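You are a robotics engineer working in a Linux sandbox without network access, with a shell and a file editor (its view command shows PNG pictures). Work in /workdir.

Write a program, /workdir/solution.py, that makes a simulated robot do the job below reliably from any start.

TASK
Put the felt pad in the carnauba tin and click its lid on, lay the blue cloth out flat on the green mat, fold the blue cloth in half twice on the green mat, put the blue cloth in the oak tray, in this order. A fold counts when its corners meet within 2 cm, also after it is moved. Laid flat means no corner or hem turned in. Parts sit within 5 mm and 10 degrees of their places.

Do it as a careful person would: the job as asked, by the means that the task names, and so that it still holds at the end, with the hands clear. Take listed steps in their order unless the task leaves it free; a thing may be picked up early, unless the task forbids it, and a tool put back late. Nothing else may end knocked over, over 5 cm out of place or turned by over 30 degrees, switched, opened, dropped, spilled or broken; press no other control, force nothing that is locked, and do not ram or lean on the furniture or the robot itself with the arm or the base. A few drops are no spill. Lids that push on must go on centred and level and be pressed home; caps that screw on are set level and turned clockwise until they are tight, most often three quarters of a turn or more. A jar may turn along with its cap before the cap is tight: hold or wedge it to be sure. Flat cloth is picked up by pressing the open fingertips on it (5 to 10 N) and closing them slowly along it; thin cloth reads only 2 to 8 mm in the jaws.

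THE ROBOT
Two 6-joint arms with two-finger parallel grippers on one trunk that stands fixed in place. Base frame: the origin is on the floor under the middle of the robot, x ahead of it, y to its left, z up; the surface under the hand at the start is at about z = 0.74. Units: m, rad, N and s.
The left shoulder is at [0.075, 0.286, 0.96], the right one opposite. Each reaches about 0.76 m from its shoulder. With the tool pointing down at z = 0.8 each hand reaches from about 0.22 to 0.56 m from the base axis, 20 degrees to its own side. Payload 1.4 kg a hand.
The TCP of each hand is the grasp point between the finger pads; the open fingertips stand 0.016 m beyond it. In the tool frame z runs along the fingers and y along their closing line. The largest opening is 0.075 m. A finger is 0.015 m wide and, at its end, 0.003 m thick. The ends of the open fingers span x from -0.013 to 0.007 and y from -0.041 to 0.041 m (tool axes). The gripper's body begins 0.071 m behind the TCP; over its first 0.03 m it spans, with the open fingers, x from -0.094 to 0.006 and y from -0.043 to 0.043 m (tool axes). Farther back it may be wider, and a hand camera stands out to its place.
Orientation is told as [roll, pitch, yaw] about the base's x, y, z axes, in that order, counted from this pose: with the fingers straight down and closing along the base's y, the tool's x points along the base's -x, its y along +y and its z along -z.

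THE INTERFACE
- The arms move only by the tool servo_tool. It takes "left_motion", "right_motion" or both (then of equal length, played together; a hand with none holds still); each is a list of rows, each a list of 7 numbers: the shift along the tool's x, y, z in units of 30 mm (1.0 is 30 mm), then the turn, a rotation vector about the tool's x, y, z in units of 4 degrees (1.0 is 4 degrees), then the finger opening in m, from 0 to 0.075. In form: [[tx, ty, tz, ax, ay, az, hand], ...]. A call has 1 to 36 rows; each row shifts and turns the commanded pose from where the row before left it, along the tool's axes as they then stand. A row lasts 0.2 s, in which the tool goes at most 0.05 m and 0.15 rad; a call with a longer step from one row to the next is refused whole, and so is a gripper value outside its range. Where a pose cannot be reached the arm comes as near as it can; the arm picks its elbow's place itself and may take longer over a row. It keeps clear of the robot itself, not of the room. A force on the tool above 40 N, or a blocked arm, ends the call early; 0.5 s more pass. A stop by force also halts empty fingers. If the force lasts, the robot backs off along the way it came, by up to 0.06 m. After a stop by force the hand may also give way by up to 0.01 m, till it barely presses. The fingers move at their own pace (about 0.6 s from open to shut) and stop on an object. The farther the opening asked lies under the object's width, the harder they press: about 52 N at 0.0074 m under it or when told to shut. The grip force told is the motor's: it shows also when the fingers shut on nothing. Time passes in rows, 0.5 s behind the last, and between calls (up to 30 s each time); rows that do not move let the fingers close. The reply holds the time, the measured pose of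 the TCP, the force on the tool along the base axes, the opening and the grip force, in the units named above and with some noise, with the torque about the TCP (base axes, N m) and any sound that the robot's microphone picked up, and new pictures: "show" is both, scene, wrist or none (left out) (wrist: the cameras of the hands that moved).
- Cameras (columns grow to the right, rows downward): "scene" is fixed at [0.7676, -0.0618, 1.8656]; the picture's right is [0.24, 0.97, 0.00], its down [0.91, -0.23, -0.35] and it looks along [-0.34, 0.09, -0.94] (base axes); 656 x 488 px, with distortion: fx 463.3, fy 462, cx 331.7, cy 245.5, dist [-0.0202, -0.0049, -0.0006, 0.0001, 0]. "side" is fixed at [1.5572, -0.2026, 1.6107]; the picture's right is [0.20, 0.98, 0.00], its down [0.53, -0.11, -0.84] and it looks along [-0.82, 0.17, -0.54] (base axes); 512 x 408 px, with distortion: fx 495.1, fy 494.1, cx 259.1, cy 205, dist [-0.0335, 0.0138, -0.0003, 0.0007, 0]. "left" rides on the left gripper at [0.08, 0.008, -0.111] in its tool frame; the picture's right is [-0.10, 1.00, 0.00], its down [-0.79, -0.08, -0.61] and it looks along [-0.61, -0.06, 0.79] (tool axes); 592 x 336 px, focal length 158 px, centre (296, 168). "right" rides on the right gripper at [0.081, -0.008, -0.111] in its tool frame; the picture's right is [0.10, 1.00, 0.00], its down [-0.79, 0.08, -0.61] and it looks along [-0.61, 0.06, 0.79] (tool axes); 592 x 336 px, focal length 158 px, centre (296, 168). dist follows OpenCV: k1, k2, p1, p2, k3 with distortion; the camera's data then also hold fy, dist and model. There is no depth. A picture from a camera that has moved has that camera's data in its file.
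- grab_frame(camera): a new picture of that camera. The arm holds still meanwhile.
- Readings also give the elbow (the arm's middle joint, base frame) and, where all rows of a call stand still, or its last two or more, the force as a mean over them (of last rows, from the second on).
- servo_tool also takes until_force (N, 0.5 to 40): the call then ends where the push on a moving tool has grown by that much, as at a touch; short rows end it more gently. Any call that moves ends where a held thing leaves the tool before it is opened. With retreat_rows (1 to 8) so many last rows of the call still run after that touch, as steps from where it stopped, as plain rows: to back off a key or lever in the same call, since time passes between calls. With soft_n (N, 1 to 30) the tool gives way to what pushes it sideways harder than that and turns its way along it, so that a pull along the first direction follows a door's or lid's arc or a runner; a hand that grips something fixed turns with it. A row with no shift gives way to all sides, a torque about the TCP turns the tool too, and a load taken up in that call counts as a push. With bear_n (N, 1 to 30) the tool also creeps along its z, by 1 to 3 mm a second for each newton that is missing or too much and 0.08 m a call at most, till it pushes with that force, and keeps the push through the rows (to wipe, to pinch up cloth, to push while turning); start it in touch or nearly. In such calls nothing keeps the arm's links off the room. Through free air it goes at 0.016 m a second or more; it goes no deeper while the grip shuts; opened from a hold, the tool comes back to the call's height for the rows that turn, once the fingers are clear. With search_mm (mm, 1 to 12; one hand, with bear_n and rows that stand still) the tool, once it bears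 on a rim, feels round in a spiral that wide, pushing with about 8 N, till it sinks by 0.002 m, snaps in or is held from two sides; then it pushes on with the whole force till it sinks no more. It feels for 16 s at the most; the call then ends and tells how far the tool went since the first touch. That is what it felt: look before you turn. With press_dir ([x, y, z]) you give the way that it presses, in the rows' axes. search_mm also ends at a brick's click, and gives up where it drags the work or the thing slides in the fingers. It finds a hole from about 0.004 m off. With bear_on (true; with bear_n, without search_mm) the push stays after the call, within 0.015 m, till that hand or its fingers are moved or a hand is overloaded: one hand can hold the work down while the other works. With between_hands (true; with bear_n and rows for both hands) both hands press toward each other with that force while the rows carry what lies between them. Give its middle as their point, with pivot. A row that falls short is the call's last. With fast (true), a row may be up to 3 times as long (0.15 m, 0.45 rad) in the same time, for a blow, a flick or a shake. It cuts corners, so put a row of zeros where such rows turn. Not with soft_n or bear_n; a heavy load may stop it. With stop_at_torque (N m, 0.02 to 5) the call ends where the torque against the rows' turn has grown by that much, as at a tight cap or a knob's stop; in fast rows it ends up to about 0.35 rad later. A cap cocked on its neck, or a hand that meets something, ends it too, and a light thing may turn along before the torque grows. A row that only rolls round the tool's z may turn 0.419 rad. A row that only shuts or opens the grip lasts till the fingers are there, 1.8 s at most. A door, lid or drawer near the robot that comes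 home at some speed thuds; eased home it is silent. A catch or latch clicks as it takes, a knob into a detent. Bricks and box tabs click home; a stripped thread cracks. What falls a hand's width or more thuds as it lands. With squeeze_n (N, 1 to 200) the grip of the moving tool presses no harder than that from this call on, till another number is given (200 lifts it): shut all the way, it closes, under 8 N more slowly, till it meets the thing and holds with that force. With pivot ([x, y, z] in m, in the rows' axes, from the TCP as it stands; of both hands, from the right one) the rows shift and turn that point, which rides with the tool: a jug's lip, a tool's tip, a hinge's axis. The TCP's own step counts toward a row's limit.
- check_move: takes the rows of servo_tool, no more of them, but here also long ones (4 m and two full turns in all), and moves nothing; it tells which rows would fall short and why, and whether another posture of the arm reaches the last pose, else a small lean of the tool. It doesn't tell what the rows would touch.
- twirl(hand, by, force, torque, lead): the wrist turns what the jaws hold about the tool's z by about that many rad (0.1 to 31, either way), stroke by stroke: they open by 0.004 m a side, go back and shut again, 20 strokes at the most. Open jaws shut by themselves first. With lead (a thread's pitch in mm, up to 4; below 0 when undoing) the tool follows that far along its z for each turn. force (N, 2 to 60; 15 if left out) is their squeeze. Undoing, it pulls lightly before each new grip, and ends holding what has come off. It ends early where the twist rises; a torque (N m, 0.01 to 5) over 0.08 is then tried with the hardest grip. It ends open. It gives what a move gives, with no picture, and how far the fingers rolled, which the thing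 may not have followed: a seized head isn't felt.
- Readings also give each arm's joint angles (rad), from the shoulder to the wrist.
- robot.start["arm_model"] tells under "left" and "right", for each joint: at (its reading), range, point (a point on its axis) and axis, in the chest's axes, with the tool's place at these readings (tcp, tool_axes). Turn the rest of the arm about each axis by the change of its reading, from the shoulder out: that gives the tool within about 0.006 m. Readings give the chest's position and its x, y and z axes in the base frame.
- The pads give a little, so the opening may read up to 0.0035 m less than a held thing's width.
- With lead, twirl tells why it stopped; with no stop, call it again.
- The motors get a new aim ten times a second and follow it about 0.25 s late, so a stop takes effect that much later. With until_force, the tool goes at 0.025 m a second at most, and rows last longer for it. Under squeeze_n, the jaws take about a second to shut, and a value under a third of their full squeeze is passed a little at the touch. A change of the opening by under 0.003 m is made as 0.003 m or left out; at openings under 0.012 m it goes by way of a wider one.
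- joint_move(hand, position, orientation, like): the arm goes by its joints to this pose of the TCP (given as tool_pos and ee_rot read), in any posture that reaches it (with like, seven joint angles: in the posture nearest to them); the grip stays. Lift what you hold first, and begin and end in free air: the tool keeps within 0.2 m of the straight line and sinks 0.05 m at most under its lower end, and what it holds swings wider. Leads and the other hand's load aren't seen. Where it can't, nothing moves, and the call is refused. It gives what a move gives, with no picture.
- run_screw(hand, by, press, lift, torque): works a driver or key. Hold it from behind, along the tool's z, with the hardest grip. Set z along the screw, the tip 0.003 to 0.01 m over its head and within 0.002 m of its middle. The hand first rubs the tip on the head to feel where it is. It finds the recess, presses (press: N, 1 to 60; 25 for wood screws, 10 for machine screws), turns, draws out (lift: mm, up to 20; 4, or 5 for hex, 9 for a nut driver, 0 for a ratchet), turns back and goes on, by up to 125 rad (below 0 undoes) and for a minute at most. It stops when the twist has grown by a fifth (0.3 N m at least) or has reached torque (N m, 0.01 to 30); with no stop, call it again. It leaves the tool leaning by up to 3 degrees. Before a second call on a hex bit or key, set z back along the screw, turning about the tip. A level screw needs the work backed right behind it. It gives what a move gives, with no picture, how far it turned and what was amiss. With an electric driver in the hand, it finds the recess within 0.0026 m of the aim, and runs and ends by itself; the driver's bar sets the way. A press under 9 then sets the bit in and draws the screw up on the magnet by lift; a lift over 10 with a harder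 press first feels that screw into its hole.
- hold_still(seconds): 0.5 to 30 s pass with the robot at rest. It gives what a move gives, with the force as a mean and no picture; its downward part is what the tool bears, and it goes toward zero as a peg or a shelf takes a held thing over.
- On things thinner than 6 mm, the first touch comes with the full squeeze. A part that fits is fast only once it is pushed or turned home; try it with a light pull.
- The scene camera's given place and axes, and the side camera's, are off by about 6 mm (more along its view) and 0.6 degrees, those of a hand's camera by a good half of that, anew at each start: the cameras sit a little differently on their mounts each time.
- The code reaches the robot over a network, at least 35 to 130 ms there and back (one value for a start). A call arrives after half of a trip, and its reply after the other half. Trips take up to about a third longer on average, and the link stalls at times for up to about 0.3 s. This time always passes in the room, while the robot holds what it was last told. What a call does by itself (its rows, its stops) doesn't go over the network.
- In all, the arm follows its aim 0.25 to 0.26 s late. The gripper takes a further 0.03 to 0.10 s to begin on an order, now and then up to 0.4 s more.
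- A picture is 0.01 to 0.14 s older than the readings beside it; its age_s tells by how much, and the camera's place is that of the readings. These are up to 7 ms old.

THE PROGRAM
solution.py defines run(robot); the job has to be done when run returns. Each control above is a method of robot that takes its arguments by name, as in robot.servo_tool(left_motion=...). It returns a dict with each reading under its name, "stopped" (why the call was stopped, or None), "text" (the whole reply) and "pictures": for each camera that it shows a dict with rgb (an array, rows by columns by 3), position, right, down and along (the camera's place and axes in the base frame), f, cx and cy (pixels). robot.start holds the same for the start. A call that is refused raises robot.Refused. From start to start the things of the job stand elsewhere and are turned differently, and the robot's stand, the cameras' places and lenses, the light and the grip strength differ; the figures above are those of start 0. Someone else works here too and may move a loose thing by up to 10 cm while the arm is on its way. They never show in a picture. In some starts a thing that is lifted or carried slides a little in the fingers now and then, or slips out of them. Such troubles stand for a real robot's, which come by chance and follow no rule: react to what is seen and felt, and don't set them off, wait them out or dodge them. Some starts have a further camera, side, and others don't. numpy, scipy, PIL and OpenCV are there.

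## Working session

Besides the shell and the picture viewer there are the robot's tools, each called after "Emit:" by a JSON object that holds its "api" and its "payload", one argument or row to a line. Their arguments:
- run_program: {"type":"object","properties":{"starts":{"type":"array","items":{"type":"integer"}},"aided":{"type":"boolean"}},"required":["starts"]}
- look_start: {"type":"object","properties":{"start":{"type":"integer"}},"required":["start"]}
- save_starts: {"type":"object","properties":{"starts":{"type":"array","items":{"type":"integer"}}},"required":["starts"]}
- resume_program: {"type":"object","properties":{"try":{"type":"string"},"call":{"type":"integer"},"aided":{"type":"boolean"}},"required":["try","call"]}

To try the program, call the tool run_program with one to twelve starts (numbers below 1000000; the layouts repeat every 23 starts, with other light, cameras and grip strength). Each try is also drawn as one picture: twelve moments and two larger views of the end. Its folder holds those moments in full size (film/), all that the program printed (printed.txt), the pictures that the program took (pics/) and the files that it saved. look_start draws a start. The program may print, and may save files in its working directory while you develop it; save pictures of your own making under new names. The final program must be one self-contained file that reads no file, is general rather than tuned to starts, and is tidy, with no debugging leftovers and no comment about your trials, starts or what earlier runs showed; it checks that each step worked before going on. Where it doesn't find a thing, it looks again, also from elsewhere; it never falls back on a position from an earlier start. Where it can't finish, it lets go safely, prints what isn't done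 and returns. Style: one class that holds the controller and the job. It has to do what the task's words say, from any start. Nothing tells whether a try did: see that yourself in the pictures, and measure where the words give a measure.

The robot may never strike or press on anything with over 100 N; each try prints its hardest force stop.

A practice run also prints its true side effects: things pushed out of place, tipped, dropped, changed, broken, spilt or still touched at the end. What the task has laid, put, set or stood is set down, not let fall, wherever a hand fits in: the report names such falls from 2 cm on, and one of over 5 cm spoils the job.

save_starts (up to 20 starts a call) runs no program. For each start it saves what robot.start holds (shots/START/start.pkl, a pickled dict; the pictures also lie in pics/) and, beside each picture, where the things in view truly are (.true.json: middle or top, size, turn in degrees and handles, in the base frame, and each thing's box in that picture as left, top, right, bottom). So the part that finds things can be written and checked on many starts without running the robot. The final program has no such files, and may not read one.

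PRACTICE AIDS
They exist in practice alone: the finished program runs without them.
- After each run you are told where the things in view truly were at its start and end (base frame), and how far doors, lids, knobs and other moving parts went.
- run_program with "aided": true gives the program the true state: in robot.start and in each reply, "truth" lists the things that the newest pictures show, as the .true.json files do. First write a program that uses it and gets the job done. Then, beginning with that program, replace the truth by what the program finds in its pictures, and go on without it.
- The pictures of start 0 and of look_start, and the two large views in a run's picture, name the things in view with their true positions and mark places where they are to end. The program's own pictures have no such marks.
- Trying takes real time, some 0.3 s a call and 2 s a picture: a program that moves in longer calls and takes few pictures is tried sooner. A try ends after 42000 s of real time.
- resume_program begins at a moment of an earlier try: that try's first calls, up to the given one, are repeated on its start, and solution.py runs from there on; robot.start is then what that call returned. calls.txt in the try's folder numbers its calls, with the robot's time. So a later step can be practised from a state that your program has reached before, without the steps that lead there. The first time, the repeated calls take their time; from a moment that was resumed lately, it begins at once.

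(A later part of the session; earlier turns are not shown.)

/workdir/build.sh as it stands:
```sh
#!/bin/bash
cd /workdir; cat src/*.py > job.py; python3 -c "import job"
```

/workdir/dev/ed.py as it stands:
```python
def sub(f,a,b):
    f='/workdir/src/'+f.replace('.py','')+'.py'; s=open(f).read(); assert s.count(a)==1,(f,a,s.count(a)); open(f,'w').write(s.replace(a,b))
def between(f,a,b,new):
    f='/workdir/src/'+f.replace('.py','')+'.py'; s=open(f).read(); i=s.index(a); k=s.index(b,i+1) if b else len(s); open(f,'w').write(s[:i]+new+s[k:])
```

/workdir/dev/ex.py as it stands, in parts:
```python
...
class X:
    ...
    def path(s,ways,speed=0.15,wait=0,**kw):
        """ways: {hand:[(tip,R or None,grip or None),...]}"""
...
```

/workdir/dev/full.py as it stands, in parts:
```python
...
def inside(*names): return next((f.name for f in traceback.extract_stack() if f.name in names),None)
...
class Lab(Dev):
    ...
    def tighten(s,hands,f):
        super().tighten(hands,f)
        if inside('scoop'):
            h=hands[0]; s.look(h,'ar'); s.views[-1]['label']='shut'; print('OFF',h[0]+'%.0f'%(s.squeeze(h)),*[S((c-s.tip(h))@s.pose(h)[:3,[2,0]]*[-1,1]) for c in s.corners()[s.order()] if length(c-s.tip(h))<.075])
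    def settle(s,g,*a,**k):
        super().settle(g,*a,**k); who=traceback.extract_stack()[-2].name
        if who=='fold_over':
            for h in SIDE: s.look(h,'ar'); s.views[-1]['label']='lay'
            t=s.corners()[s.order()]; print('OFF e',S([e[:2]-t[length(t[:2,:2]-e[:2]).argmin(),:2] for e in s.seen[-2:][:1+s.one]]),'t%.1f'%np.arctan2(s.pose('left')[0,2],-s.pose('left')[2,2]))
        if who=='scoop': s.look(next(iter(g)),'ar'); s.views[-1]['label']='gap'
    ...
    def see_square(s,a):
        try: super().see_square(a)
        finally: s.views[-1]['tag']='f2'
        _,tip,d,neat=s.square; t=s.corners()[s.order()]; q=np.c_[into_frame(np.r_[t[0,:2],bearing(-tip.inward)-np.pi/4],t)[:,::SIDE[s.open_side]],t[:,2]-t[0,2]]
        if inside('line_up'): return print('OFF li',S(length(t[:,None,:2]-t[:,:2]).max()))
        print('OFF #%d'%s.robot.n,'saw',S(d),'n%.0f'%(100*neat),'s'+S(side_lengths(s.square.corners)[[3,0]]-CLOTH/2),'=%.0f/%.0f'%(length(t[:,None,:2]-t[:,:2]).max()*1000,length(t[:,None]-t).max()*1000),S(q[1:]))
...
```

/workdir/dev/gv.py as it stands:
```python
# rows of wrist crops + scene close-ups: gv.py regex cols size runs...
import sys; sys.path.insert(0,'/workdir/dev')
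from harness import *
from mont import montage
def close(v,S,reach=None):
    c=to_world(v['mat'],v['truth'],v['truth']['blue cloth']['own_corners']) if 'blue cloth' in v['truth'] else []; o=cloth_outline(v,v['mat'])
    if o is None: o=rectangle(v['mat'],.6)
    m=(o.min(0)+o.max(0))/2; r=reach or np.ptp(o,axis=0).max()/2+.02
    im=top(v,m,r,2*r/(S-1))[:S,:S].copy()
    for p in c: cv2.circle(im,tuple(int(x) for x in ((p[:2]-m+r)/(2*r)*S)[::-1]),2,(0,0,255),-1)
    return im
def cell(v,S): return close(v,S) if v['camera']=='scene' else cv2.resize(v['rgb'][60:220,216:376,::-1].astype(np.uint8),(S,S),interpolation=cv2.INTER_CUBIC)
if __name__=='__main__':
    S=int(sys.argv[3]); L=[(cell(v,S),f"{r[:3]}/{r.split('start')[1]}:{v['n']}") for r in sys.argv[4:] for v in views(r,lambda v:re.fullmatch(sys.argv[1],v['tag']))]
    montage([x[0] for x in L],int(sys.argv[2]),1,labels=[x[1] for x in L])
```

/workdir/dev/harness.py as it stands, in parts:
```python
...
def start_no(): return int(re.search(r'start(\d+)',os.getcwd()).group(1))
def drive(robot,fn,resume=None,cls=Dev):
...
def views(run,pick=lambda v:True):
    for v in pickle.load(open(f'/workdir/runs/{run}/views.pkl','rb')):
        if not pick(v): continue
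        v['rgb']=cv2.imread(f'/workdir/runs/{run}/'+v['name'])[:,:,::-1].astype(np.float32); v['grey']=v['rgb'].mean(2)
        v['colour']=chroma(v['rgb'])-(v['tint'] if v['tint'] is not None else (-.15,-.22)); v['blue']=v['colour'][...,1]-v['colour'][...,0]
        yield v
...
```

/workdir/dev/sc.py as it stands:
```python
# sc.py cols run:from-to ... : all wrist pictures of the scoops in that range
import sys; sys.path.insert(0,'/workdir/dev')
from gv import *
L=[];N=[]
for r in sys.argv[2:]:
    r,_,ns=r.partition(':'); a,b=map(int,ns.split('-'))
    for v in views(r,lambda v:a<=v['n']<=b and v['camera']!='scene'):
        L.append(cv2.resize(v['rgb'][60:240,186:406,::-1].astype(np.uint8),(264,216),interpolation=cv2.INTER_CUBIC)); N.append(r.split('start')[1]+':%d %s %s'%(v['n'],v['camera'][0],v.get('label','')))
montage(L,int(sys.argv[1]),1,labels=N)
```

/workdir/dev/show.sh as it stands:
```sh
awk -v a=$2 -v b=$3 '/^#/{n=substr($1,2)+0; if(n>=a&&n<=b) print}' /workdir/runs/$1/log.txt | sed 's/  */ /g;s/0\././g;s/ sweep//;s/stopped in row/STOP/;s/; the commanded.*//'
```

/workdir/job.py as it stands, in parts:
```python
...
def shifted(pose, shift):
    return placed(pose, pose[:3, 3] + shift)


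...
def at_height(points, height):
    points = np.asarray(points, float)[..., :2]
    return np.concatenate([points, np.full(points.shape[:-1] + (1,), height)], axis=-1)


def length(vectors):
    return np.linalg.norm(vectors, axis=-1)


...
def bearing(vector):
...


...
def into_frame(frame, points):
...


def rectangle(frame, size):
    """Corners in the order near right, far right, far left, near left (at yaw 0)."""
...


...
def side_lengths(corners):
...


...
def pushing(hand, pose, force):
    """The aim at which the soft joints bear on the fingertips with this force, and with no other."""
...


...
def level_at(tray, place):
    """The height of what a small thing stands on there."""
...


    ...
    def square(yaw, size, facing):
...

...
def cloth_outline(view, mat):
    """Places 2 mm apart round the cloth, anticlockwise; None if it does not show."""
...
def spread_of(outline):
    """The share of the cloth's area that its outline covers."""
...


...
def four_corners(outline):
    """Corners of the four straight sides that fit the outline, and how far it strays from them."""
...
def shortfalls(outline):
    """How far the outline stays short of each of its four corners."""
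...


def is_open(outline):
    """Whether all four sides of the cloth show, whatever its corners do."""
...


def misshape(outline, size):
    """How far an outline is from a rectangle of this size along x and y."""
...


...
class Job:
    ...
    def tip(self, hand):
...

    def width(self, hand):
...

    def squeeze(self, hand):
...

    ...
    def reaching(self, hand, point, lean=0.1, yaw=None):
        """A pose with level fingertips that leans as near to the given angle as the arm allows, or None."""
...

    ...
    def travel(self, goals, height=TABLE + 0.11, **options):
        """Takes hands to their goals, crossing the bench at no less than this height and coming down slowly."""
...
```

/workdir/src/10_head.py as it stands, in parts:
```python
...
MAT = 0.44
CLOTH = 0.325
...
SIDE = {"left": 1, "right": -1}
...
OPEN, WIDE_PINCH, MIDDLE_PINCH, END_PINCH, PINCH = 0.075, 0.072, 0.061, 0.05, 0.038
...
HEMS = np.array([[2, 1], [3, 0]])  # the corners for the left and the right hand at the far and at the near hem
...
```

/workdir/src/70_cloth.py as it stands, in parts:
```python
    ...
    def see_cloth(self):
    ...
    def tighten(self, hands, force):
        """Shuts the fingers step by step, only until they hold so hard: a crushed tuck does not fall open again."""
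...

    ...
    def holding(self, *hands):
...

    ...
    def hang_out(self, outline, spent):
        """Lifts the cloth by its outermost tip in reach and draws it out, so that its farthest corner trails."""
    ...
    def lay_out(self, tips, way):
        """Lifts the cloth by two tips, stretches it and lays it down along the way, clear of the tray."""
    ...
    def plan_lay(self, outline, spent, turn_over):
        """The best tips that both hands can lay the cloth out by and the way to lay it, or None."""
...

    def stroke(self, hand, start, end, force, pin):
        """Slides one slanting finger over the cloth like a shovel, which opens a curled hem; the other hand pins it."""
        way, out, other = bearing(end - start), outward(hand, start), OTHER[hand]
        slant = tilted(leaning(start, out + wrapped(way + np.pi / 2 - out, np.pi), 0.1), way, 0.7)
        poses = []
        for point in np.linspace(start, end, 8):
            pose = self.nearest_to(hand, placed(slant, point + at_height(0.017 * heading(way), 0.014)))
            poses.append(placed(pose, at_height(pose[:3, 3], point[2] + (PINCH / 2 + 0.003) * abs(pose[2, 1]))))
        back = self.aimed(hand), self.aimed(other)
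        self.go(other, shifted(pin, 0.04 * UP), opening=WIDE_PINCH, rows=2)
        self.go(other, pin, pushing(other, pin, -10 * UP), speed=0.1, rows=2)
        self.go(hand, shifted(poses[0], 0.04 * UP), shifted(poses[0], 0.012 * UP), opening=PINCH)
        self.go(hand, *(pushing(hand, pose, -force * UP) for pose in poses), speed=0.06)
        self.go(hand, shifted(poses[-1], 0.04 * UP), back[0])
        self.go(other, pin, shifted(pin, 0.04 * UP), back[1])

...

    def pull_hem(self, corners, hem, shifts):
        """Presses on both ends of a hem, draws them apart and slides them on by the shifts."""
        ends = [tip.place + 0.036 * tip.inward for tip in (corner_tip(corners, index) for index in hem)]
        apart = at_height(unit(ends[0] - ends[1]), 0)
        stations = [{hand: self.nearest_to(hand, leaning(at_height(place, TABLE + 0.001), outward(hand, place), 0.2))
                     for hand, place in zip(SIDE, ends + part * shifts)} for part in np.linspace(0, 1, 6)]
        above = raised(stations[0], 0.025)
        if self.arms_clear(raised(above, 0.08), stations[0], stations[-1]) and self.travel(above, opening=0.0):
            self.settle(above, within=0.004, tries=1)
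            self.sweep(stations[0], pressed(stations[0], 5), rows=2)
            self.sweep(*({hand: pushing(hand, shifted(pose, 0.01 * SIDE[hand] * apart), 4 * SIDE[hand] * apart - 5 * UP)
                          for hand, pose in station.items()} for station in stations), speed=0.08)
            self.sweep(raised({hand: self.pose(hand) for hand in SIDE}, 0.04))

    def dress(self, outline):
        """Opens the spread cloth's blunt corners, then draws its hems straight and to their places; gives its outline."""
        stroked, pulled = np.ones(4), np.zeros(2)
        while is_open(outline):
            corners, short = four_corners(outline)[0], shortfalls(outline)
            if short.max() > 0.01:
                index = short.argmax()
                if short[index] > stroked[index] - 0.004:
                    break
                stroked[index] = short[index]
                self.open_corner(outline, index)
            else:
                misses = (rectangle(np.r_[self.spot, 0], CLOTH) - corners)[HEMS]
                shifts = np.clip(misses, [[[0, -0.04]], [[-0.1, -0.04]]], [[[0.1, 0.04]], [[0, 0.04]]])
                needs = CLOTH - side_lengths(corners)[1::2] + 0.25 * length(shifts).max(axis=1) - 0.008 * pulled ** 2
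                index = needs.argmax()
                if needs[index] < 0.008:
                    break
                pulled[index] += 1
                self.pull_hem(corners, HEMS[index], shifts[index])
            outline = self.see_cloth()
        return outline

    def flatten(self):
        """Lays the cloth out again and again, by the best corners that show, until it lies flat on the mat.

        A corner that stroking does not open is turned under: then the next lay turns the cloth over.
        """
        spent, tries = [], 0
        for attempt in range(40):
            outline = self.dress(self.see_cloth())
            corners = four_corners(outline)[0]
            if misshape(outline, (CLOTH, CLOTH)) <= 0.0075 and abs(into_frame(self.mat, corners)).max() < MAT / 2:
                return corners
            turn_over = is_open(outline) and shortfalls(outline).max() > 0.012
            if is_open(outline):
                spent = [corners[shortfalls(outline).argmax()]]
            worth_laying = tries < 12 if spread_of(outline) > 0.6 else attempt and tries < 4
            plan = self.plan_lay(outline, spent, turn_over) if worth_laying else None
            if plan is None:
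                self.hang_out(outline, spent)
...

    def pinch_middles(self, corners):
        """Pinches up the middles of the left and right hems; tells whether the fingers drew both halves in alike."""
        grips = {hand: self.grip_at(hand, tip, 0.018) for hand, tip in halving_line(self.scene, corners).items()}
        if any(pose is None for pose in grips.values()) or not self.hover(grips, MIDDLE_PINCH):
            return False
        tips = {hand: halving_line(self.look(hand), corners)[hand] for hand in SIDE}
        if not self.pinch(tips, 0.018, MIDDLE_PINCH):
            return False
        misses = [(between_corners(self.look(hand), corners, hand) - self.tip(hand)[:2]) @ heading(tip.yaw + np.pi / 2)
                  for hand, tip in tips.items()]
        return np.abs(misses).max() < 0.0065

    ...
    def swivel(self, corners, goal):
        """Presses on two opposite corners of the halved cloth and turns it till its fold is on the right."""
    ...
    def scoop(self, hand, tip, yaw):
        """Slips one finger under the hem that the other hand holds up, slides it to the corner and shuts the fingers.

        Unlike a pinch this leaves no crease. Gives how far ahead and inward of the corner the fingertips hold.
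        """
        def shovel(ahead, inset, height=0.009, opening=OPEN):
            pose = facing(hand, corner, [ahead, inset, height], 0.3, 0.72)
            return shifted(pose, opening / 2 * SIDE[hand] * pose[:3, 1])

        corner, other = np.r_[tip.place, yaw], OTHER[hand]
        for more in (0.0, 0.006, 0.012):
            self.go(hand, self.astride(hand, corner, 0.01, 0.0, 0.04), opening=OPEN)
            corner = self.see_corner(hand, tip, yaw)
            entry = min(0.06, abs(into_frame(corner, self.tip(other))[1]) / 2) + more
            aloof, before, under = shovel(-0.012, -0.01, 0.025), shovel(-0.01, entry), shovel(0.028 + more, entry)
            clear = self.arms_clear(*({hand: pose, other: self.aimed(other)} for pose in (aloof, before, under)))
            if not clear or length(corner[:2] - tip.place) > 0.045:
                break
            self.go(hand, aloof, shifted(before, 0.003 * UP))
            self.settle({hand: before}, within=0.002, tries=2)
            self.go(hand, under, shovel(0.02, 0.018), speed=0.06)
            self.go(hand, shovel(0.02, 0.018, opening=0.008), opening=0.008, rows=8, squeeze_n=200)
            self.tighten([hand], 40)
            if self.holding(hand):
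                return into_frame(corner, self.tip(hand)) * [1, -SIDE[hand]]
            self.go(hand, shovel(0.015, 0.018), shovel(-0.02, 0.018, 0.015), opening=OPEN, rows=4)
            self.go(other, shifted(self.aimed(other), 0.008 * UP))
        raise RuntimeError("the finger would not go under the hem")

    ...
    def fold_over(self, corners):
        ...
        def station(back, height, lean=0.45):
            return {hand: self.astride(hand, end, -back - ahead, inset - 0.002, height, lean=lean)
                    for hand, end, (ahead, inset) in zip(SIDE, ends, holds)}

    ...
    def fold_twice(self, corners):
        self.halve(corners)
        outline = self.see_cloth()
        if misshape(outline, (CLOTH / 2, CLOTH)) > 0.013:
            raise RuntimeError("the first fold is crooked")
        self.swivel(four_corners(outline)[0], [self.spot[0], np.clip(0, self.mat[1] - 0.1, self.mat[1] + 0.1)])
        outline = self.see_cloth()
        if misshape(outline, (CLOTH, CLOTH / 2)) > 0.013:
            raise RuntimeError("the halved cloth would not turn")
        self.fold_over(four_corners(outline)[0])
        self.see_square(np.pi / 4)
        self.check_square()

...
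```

```bash
cd /workdir && sh dev/show.sh 189_start4 262 285; python dev/sc.py 7 189_start1:185-222 189_start12:325-369 189_start15:205-243 189_start16:365-404 189_start21:228-268 189_start4:240-282
```

```text
#263 t436+1.9 l[.326 .08 .76 ] F[-1 -2 0] w5.0 g0 r[ .343 -.048 .751] F[ 1 1 -1] w3.8 g14 
#264 t438+1.2 take_end r[ .317 -.045 .754] F[1 0 0] w74.8 g0 
#265 t439+1.6 l[.34 .059 .786] F[-2 1 0] w5.0 g0 r[ .312 -.072 .776] F[-1 1 0] w74.8 g0 
#266 t440+.9 scoop r[ .317 -.061 .782] F[-1 -1 0] w74.8 g0 
#269 t442+2.4 scoop r[ .346 -.019 .773] F[-1 -3 0] w74.8 g0 
#270 t444+1.0 settle r[ .348 -.015 .771] F[-2 -2 0] w74.5 g0 
#271 t445+1.1 settle r[ .35 -.014 .771] F[-3 -3 1] w74.5 g0 
#273 t447+2.2 scoop r[ .37 -.042 .772] F[-3 1 1] w74.3 g0 
#274 t449+2.2 scoop r[ .353 -.052 .754] F[0 0 0] w1.1 g8 
#275 t450+1.0 r[ .353 -.052 .754] F[ 0 -1 0] w4.0 g0 STOP 1 (right hand): the held thing left the tool
#276 t451+.8 aim_here l[.35 .06 .789] F[0 0 0] w5.0 g0 
#277 t452+.8 aim_here r[ .353 -.053 .754] F[ 1 -1 0] w4.0 g0 
#278 t452+.8 r[ .353 -.052 .754] F[0 0 1] w4.0 g0 
#279 t454+1.1 r[ .352 -.053 .753] F[1 0 1] w2.1 g55 
#281 t455+1.3 l[.347 .076 .777] F[ 1 -1 0] w5.0 g0 r[ .346 -.049 .778] F[ 0 1 -2] w2.1 g56 
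#282 t459+4.3 l[.483 .059 .813] F[ 1 -1 -1] w5.0 g0 r[ .486 -.059 .812] F[0 1 0] w2.1 g55 
#283 t461+2.0 r[ .49 -.058 .761] F[ 0 -1 1] w2.1 g55 
#284 t462+1.4 r[ .488 -.059 .758] F[ 0 -1 0] w74.5 g0 
#285 t464+1.2 r[ .483 -.073 .797] F[0 1 0] w74.5 g0 
```

View /workdir/view/m.png

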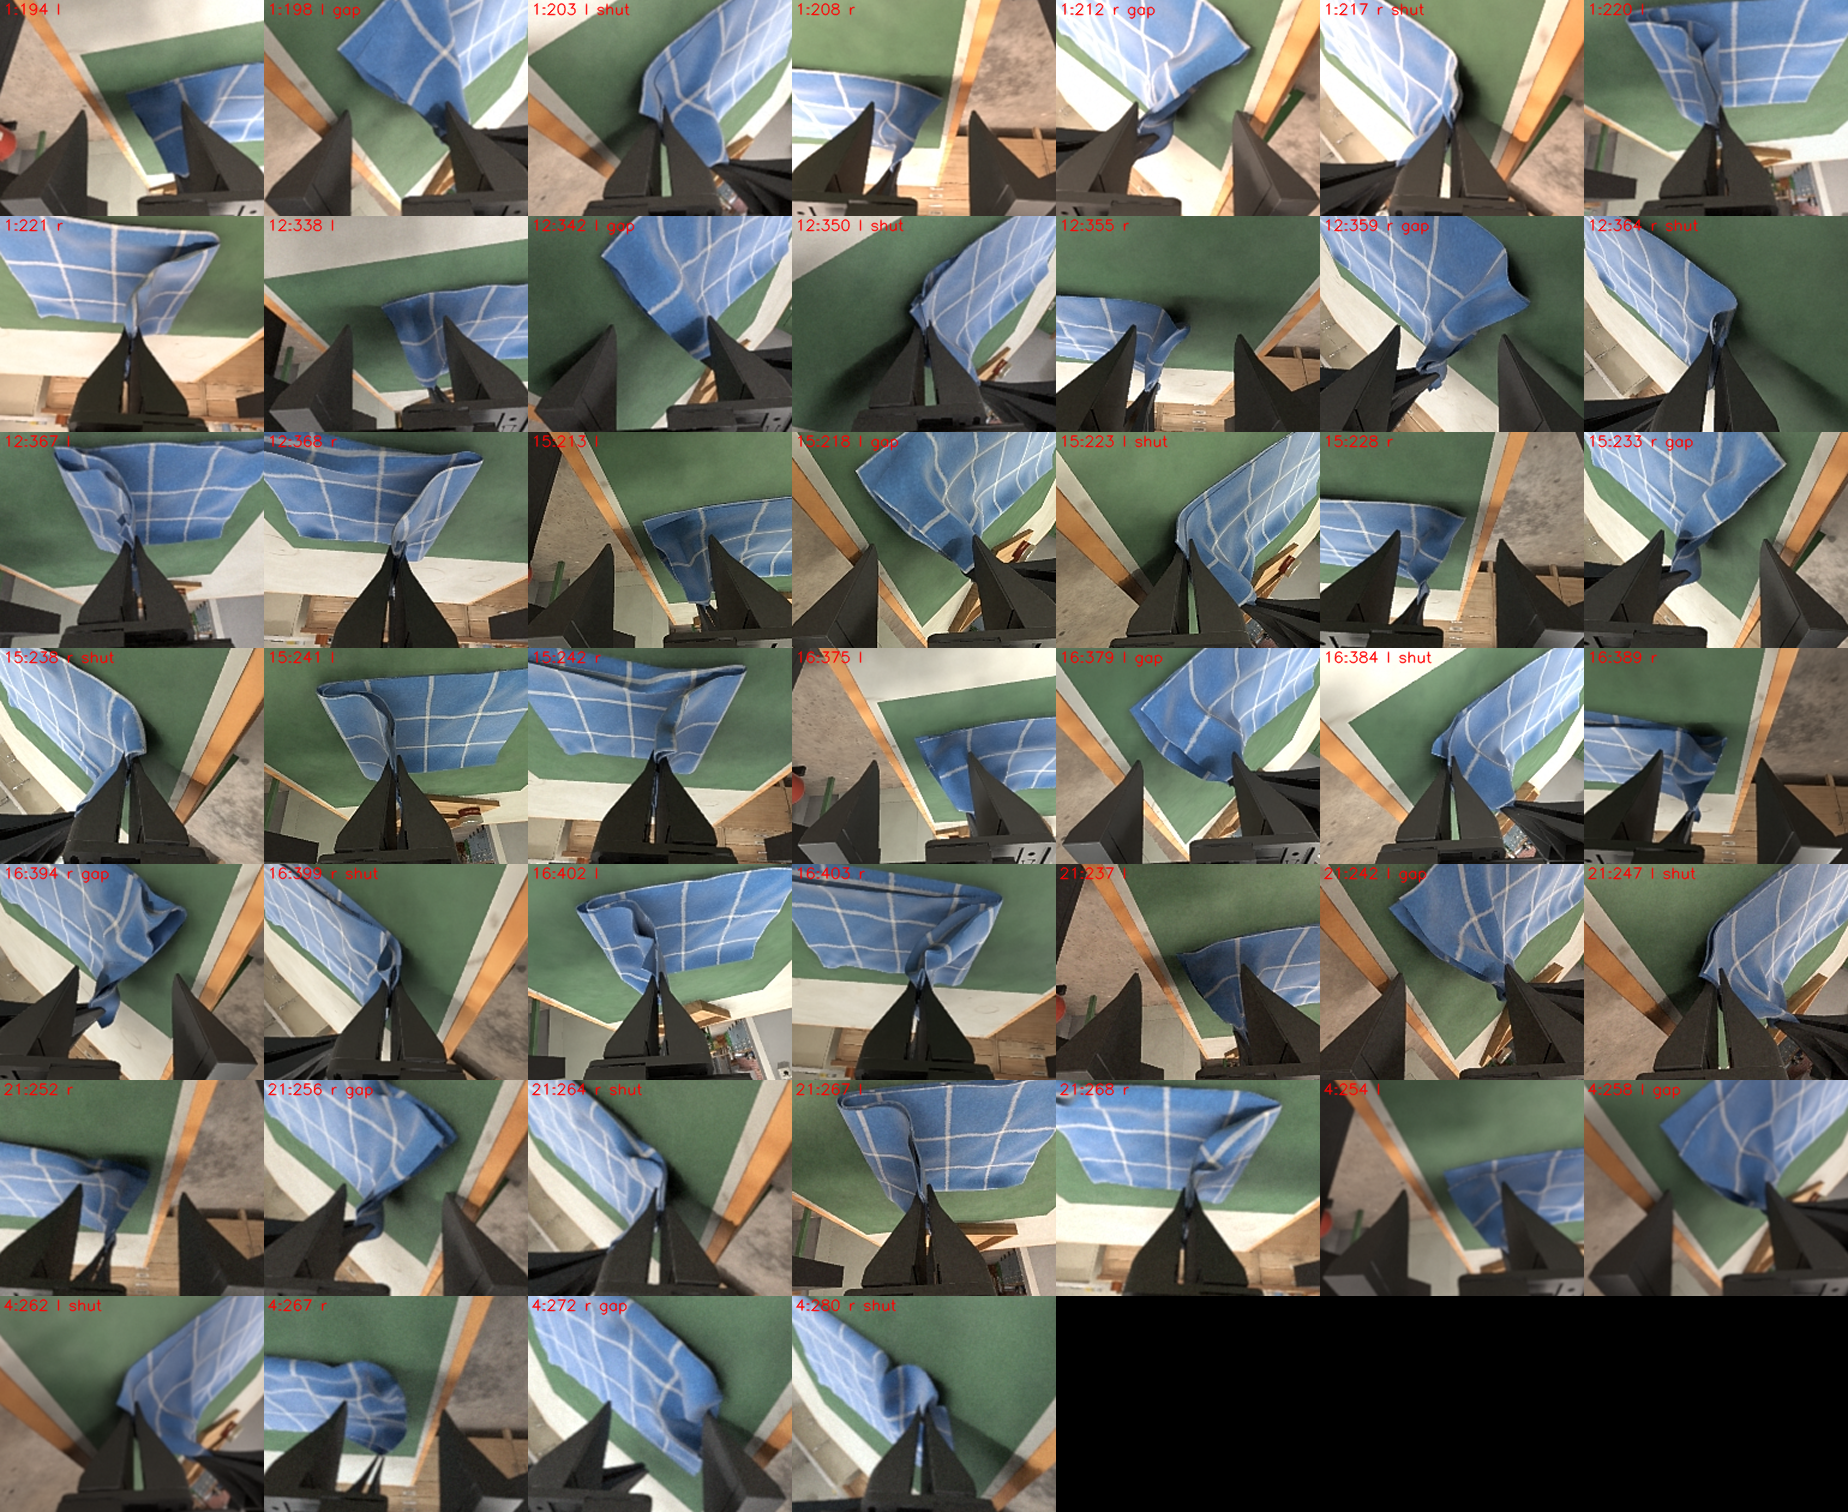

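```bash
cd /workdir && for r in runs/17[5-9]_* runs/18[0-9]_*; do awk -v r=$(basename $r) '/^#/{last=$0} /^OFF l[0-9]/{match(last,/w[-0-9.]+ g[0-9]+/); a=substr(last,RSTART,RLENGTH); o=$0; c=4} /^#/{if(c>0){c--; if(c==1){match($0,/w[-0-9.]+ g[0-9]+/); printf "%s %s > %s %s",r,a,substr($0,RSTART,RLENGTH),substr(o,5); p=1}}} /saw/{if(p){print "  ",$7; p=0}} END{if(p)print ""}' $r/log.txt; done
```

```text
179_start21 w2.0 g0 > w75.0 g0 l2.0/0 [[26,-45],[28,-51]]179_start21 w2.0 g51 > w74.7 g0 l2.0/51 [[42,-16],[38,-38]]
180_start21 w2.9 g8 > w2.9 g8 l2.9/8 [[16,21],[22,25]]
182_start0 w2.9 g8 > w2.9 g7 l2.9/8 [[28,19],[24,20]]   =36/42
182_start1 w2.9 g12 > w2.9 g12 l2.9/12 [[15,16],[22,20]]   =48/51
182_start2 w2.9 g9 > w2.9 g8 l2.9/9 [[28,17],[18,17]]   =60/60
182_start20 w2.2 g4 > w2.2 g4 l2.2/4 [[17,34],[12,38]]
182_start21 w2.9 g8 > w2.9 g8 l2.9/8 [[25,19],[20,19]]   =44/49
182_start7 w2.7 g12 > w2.7 g11 l2.7/12 [[31,14],[25,16]]   =40/47
183_start21 w2.9 g9 > w2.7 g8 l2.9/9 [26,6]183_start21 w2.9 g8 > w2.9 g8 l2.9/8 [20,14] [27,21]   =14/23
184_start21 w9.4 g14 > w3.2 g10 l14 [26,18]
185_start0 w1.8 g51 > w1.6 g51 l51 [23,21]185_start0 w3.0 g7 > w3.0 g7 l7 [19,9] [21,14]   =11/12
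185_start1 w1.6 g53 > w2.9 g8 l53 [21,32]185_start1 w3.5 g13 > w3.5 g12 l13 [26,17] [17,14]   =59/62
185_start13 w1.7 g34 > w1.7 g34 l34 [26,28]185_start13 w2.8 g12 > w2.8 g12 l12 [26,1] [22,20]   =27/27
185_start2 w3.0 g15 > w3.0 g15 l15 [-15,24]185_start2 w1.9 g5 > w1.9 g6 l5 [17,-22] [11,12]   =127/128
185_start20 w1.7 g47 > w1.7 g46 l47 [24,21]185_start20 w2.8 g7 > w2.8 g7 l7 [38,-11] [24,22]   =57/58
185_start21 w1.8 g54 > w1.8 g54 l54 [22,22]185_start21 w2.9 g8 > w2.9 g8 l8 [3,17]
185_start3 w3.1 g14 > w2.9 g14 l14 [24,15]185_start3 w2.9 g13 > w2.9 g13 l13 [20,8]
185_start5 w2.0 g49 > w2.0 g47 l49 [27,20]185_start5 w2.8 g13 > w2.8 g12 l13 [21,21] [29,3]   =25/25
185_start7 w2.0 g56 > w2.0 g55 l56 [15,28]185_start7 w2.7 g9 > w2.7 g8 l9 [14,17]
185_start8 w2.5 g8 > w2.5 g8 l8 [2,15]185_start8 w2.8 g9 > w2.8 g9 l9 [18,-42] [18,17]   =66/66
185_start9 w2.8 g7 > w2.8 g7 l7 [-13,24]
189_start1 w2.9 g12 > w2.9 g12 l12 [23,15] [28,22]   =15/20
189_start12 w4.3 g21 > w4.0 g19 l21 [13,23] [9,26]   =14/18
189_start15 w3.0 g7 > w3.0 g7 l7 [24,5] [24,19]   =11/13
189_start16 w2.9 g11 > w2.9 g11 l11 [26,15] [14,18]   =15/19
189_start17 w0.7 g0 > w9.7 g12 l0 [23,13] [19,19]189_start17 w2.2 g0 > w9.7 g12 l0 [18,8] [17,16]189_start17 w10.8 g0 > w9.7 g12 l0 [17,5] [16,13]
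189_start2 w2.2 g4 > w2.2 g4 l4 [24,14] [17,17]   =163/163
189_start21 w2.9 g8 > w2.9 g8 l8 [25,19] [24,17]   =6/14
189_start4 w2.5 g41 > w5.0 g0 l41 [19,0] [19,18]
189_start6 w2.0 g4 > w2.0 g4 l4 [7,-1] [-8,-15]   =139/139
```

```bash
cd /workdir && cp -r src src_old_189 && cat dev/ed.py && cat > dev/e.py <<'E'
from ed import *
f='70_cloth.py'
between(f,'    def stroke(self','    def pull_hem(','')
between(f,'    def dress(self','    def pinch_middles(','''    def dress(self, outline):
        """Draws the hems of the spread cloth straight and to their places; gives its outline."""
        pulled = np.zeros(2)
        while is_open(outline) and shortfalls(outline).max() < 0.018:
            corners = four_corners(outline)[0]
            misses = (rectangle(np.r_[self.spot, 0], CLOTH) - corners)[HEMS]
            shifts = np.clip(misses, [[[0, -0.04]], [[-0.1, -0.04]]], [[[0.1, 0.04]], [[0, 0.04]]])
            needs = CLOTH - side_lengths(corners)[1::2] + 0.25 * length(shifts).max(axis=1) - 0.008 * pulled ** 2
            index = needs.argmax()
            if needs[index] < 0.008:
                break
            pulled[index] += 1
            self.pull_hem(corners, HEMS[index], shifts[index])
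            outline = self.see_cloth()
        return outline

    def flatten(self):
        """Lays the cloth out again and again, by the best corners that show, until it lies flat on the mat.

        A corner that is turned in mostly opens as it trails; where it does not, a lay turns the cloth over.
        """
        spent, tries, blunt = [], 0, 0
        for attempt in range(40):
            outline = self.dress(self.see_cloth())
            corners, short = four_corners(outline)[0], shortfalls(outline)
            if misshape(outline, (CLOTH, CLOTH)) <= 0.0075 and abs(into_frame(self.mat, corners)).max() < MAT / 2:
                return corners
            blunt = (blunt + 1) * (is_open(outline) and short.max() > 0.0105)
            if blunt:
                spent = [corners[short.argmax()]]
            worth_laying = tries < 12 if spread_of(outline) > 0.6 else attempt and tries < 4
            plan = self.plan_lay(outline, spent, blunt % 4 == 3) if worth_laying else None
            if plan is None:
                self.hang_out(outline, spent)
                spent, tries = [self.tip("left")[:2]], 0
            else:
                self.lay_out(*plan)
                spent, tries = [self.tip(hand)[:2] for hand in SIDE], tries + 1
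        raise RuntimeError("the cloth would not lie flat")

''')
sub(f,'''            self.tighten([hand], 40)
            if self.holding(hand):
''','''            self.tighten([hand], 200)
            if self.holding(hand) and (self.width(hand) > TWO_LAYERS or self.squeeze(hand) > 20):
''')
sub(f,'height=0.009, opening=OPEN','height=0.007, opening=OPEN')
sub(f,'''        self.swivel(four_corners(outline)[0], [self.spot[0], np.clip(0, self.mat[1] - 0.1, self.mat[1] + 0.1)])
''','''        self.swivel(four_corners(outline)[0], np.clip([0.465, 0], self.mat[:2] - [0.035, 0.1], self.mat[:2] + [0.04, 0.1]))
''')
sub(f,'inset - 0.002, height','inset - 0.004, height')
sub('10_head.py','APART = ','TWO_LAYERS = 0.0025  # the least that they read in a light grip\nAPART = ')
E
cd dev && python e.py && cd .. && ./build.sh && grep -h "OFF sw" -B1 runs/189_*/log.txt | head -0; python - <<'E'
import sys,glob; sys.path.insert(0,'/workdir/dev')
from harness import *
for p in sorted(glob.glob('/workdir/runs/189_*')):
    r=os.path.basename(p)
    for v in views(r,lambda v:v['tag'] in('f1','sw','f2')):
        c=four_corners(cloth_outline(v,v['mat']))[0]; q=into_frame(v['mat'],c)
        if abs(q).max()<.3: print(r,v['n'],v['tag'],v['mat'][:2].round(2),c.mean(0),q.min(0),q.max(0))
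E
```

```text
def sub(f,a,b):
    f='/workdir/src/'+f.replace('.py','')+'.py'; s=open(f).read(); assert s.count(a)==1,(f,a,s.count(a)); open(f,'w').write(s.replace(a,b))
def between(f,a,b,new):
    f='/workdir/src/'+f.replace('.py','')+'.py'; s=open(f).read(); i=s.index(a); k=s.index(b,i+1) if b else len(s); open(f,'w').write(s[:i]+new+s[k:])
189_start1 171 f1 [ 0.52 -0.14] [ 0.43  -0.102] [-0.174 -0.128] [-0.014  0.2  ]
189_start1 178 sw [ 0.52 -0.14] [ 0.485 -0.04 ] [-0.207  0.003] [0.128 0.193]
189_start1 230 f2 [ 0.52 -0.14] [ 0.562 -0.05 ] [-0.05   0.001] [0.128 0.175]
189_start1 237 f2 [ 0.52 -0.14] [ 0.485 -0.169] [-0.157 -0.147] [0.075 0.085]
189_start12 312 f1 [ 0.41 -0.1 ] [ 0.432 -0.066] [-0.064 -0.129] [0.102 0.198]
189_start12 319 sw [ 0.41 -0.1 ] [ 0.442 -0.002] [-0.137  0.016] [0.196 0.188]
189_start12 377 f2 [ 0.41 -0.1 ] [ 0.524 -0.009] [0.024 0.003] [0.201 0.181]
189_start12 384 f2 [ 0.41 -0.1 ] [ 0.425 -0.092] [-0.095 -0.102] [0.123 0.116]
189_start12 390 f2 [ 0.41 -0.1 ] [ 0.338 -0.195] [-0.181 -0.205] [0.035 0.013]
189_start15 191 f1 [ 0.52 -0.04] [ 0.432 -0.006] [-0.177 -0.133] [-0.011  0.194]
189_start15 198 sw [ 0.52 -0.04] [0.481 0.001] [-0.207 -0.044] [0.124 0.129]
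189_start15 251 f2 [ 0.52 -0.04] [ 0.559 -0.012] [-0.045 -0.055] [0.122 0.111]
189_start15 258 f2 [ 0.52 -0.04] [ 0.434 -0.116] [-0.199 -0.19 ] [0.021 0.031]
189_start16 204 f1 [ 0.58 -0.14] [ 0.531 -0.115] [-0.181 -0.143] [0.091 0.196]
189_start16 350 f1 [ 0.58 -0.14] [ 0.47  -0.099] [-0.183 -0.122] [-0.027  0.205]
189_start16 357 sw [ 0.58 -0.14] [ 0.541 -0.038] [-0.198  0.011] [0.128 0.192]
189_start16 412 f2 [ 0.58 -0.14] [ 0.644 -0.048] [-0.026  0.005] [0.164 0.181]
189_start16 419 f2 [ 0.58 -0.14] [ 0.661 -0.153] [-0.024 -0.118] [0.191 0.092]
189_start17 273 f1 [ 0.47 -0.07] [ 0.427 -0.029] [-0.127 -0.127] [0.035 0.202]
189_start17 280 sw [ 0.47 -0.07] [ 0.438 -0.   ] [-0.202 -0.028] [0.13  0.161]
189_start2 251 f1 [ 0.41 -0.18] [ 0.433 -0.151] [-0.055 -0.133] [0.095 0.194]
189_start2 258 sw [ 0.41 -0.18] [ 0.433 -0.082] [-0.151  0.012] [0.187 0.191]
189_start2 320 f2 [ 0.41 -0.18] [ 0.517 -0.098] [0.021 0.005] [0.189 0.166]
189_start2 327 f2 [ 0.41 -0.18] [ 0.473 -0.269] [-0.051 -0.194] [0.162 0.018]
189_start21 215 f1 [ 0.51 -0.06] [ 0.433 -0.045] [-0.155 -0.148] [0.003 0.186]
189_start21 222 sw [ 0.51 -0.06] [ 0.471 -0.002] [-0.203 -0.03 ] [0.132 0.152]
189_start21 277 f2 [ 0.51 -0.06] [ 0.552 -0.012] [-0.042 -0.026] [0.131 0.14 ]
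189_start21 284 f2 [ 0.51 -0.06] [ 0.472 -0.041] [-0.148 -0.087] [0.067 0.133]
189_start21 290 f2 [ 0.51 -0.06] [ 0.396 -0.088] [-0.22 -0.13] [-0.012  0.081]
189_start4 228 f1 [ 0.5  -0.02] [ 0.436 -0.011] [-0.15  -0.153] [0.018 0.175]
189_start4 235 sw [ 0.5  -0.02] [0.467 0.001] [-0.197 -0.071] [0.127 0.118]
189_start6 229 f1 [0.46 0.03] [0.453 0.006] [-0.106 -0.195] [0.1   0.151]
189_start6 236 sw [0.46 0.03] [0.437 0.   ] [-0.187 -0.119] [0.143 0.058]
189_start6 291 f2 [0.46 0.03] [ 0.523 -0.017] [-0.017 -0.129] [0.143 0.041]
189_start6 298 f2 [0.46 0.03] [ 0.602 -0.094] [ 0.065 -0.206] [ 0.224 -0.036]
```

```bash
cd /workdir && sed -i '/def open_corner/d' dev/full.py && cat > solution.py <<'E'
import sys; sys.path.insert(0,'/workdir/dev')
from full import *
class X(Lab):
    cap=620
    def check_square(s):
        if not inside('fold_twice') or start_no()%2: s.pat('left' if inside('fold_twice') else 'right')
    def pat(s,hand):
        tip=s.square.tip; level=level_at(s.tray,s.square.corners.mean(0))
        P=[s.reaching(hand,at_height(tip.place+k*tip.inward,level+.008)) for k in (.034,.024,.014)]
        if any(p is None for p in P) or not s.travel({hand:shifted(P[0],.03*UP)},opening=0.012): return
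        s.settle({hand:shifted(P[0],.025*UP)},within=.003,tries=1)
        s.go(hand,*(q for p in P for q in (shifted(p,.008*UP),pushing(hand,p,-5*UP),shifted(p,.008*UP))),shifted(P[-1],.04*UP),rows=3)
        print('OFF PAT'); s.see_square(bearing(-tip.inward))
    def tidy_up(s): pass
    def stow_cloth(s):
        try: super().stow_cloth()
        except RuntimeError: pass
    def lay_out(s,tips,way):
        s.did+='io'[bool(way[-1][0][0]>way[0][0][0])]; super().lay_out(tips,way)
def run(robot): drive(robot,lambda j:j.run(),cls=X)
E
sed -i "s/print('OFF',h\[0\]+'%.0f'%(s.squeeze(h))/print('OFF',h[0]+'%.1f\/%.0f'%(1000*s.width(h),s.squeeze(h))/" dev/full.py; python -c "import solution"
```

```text
(no output)
```

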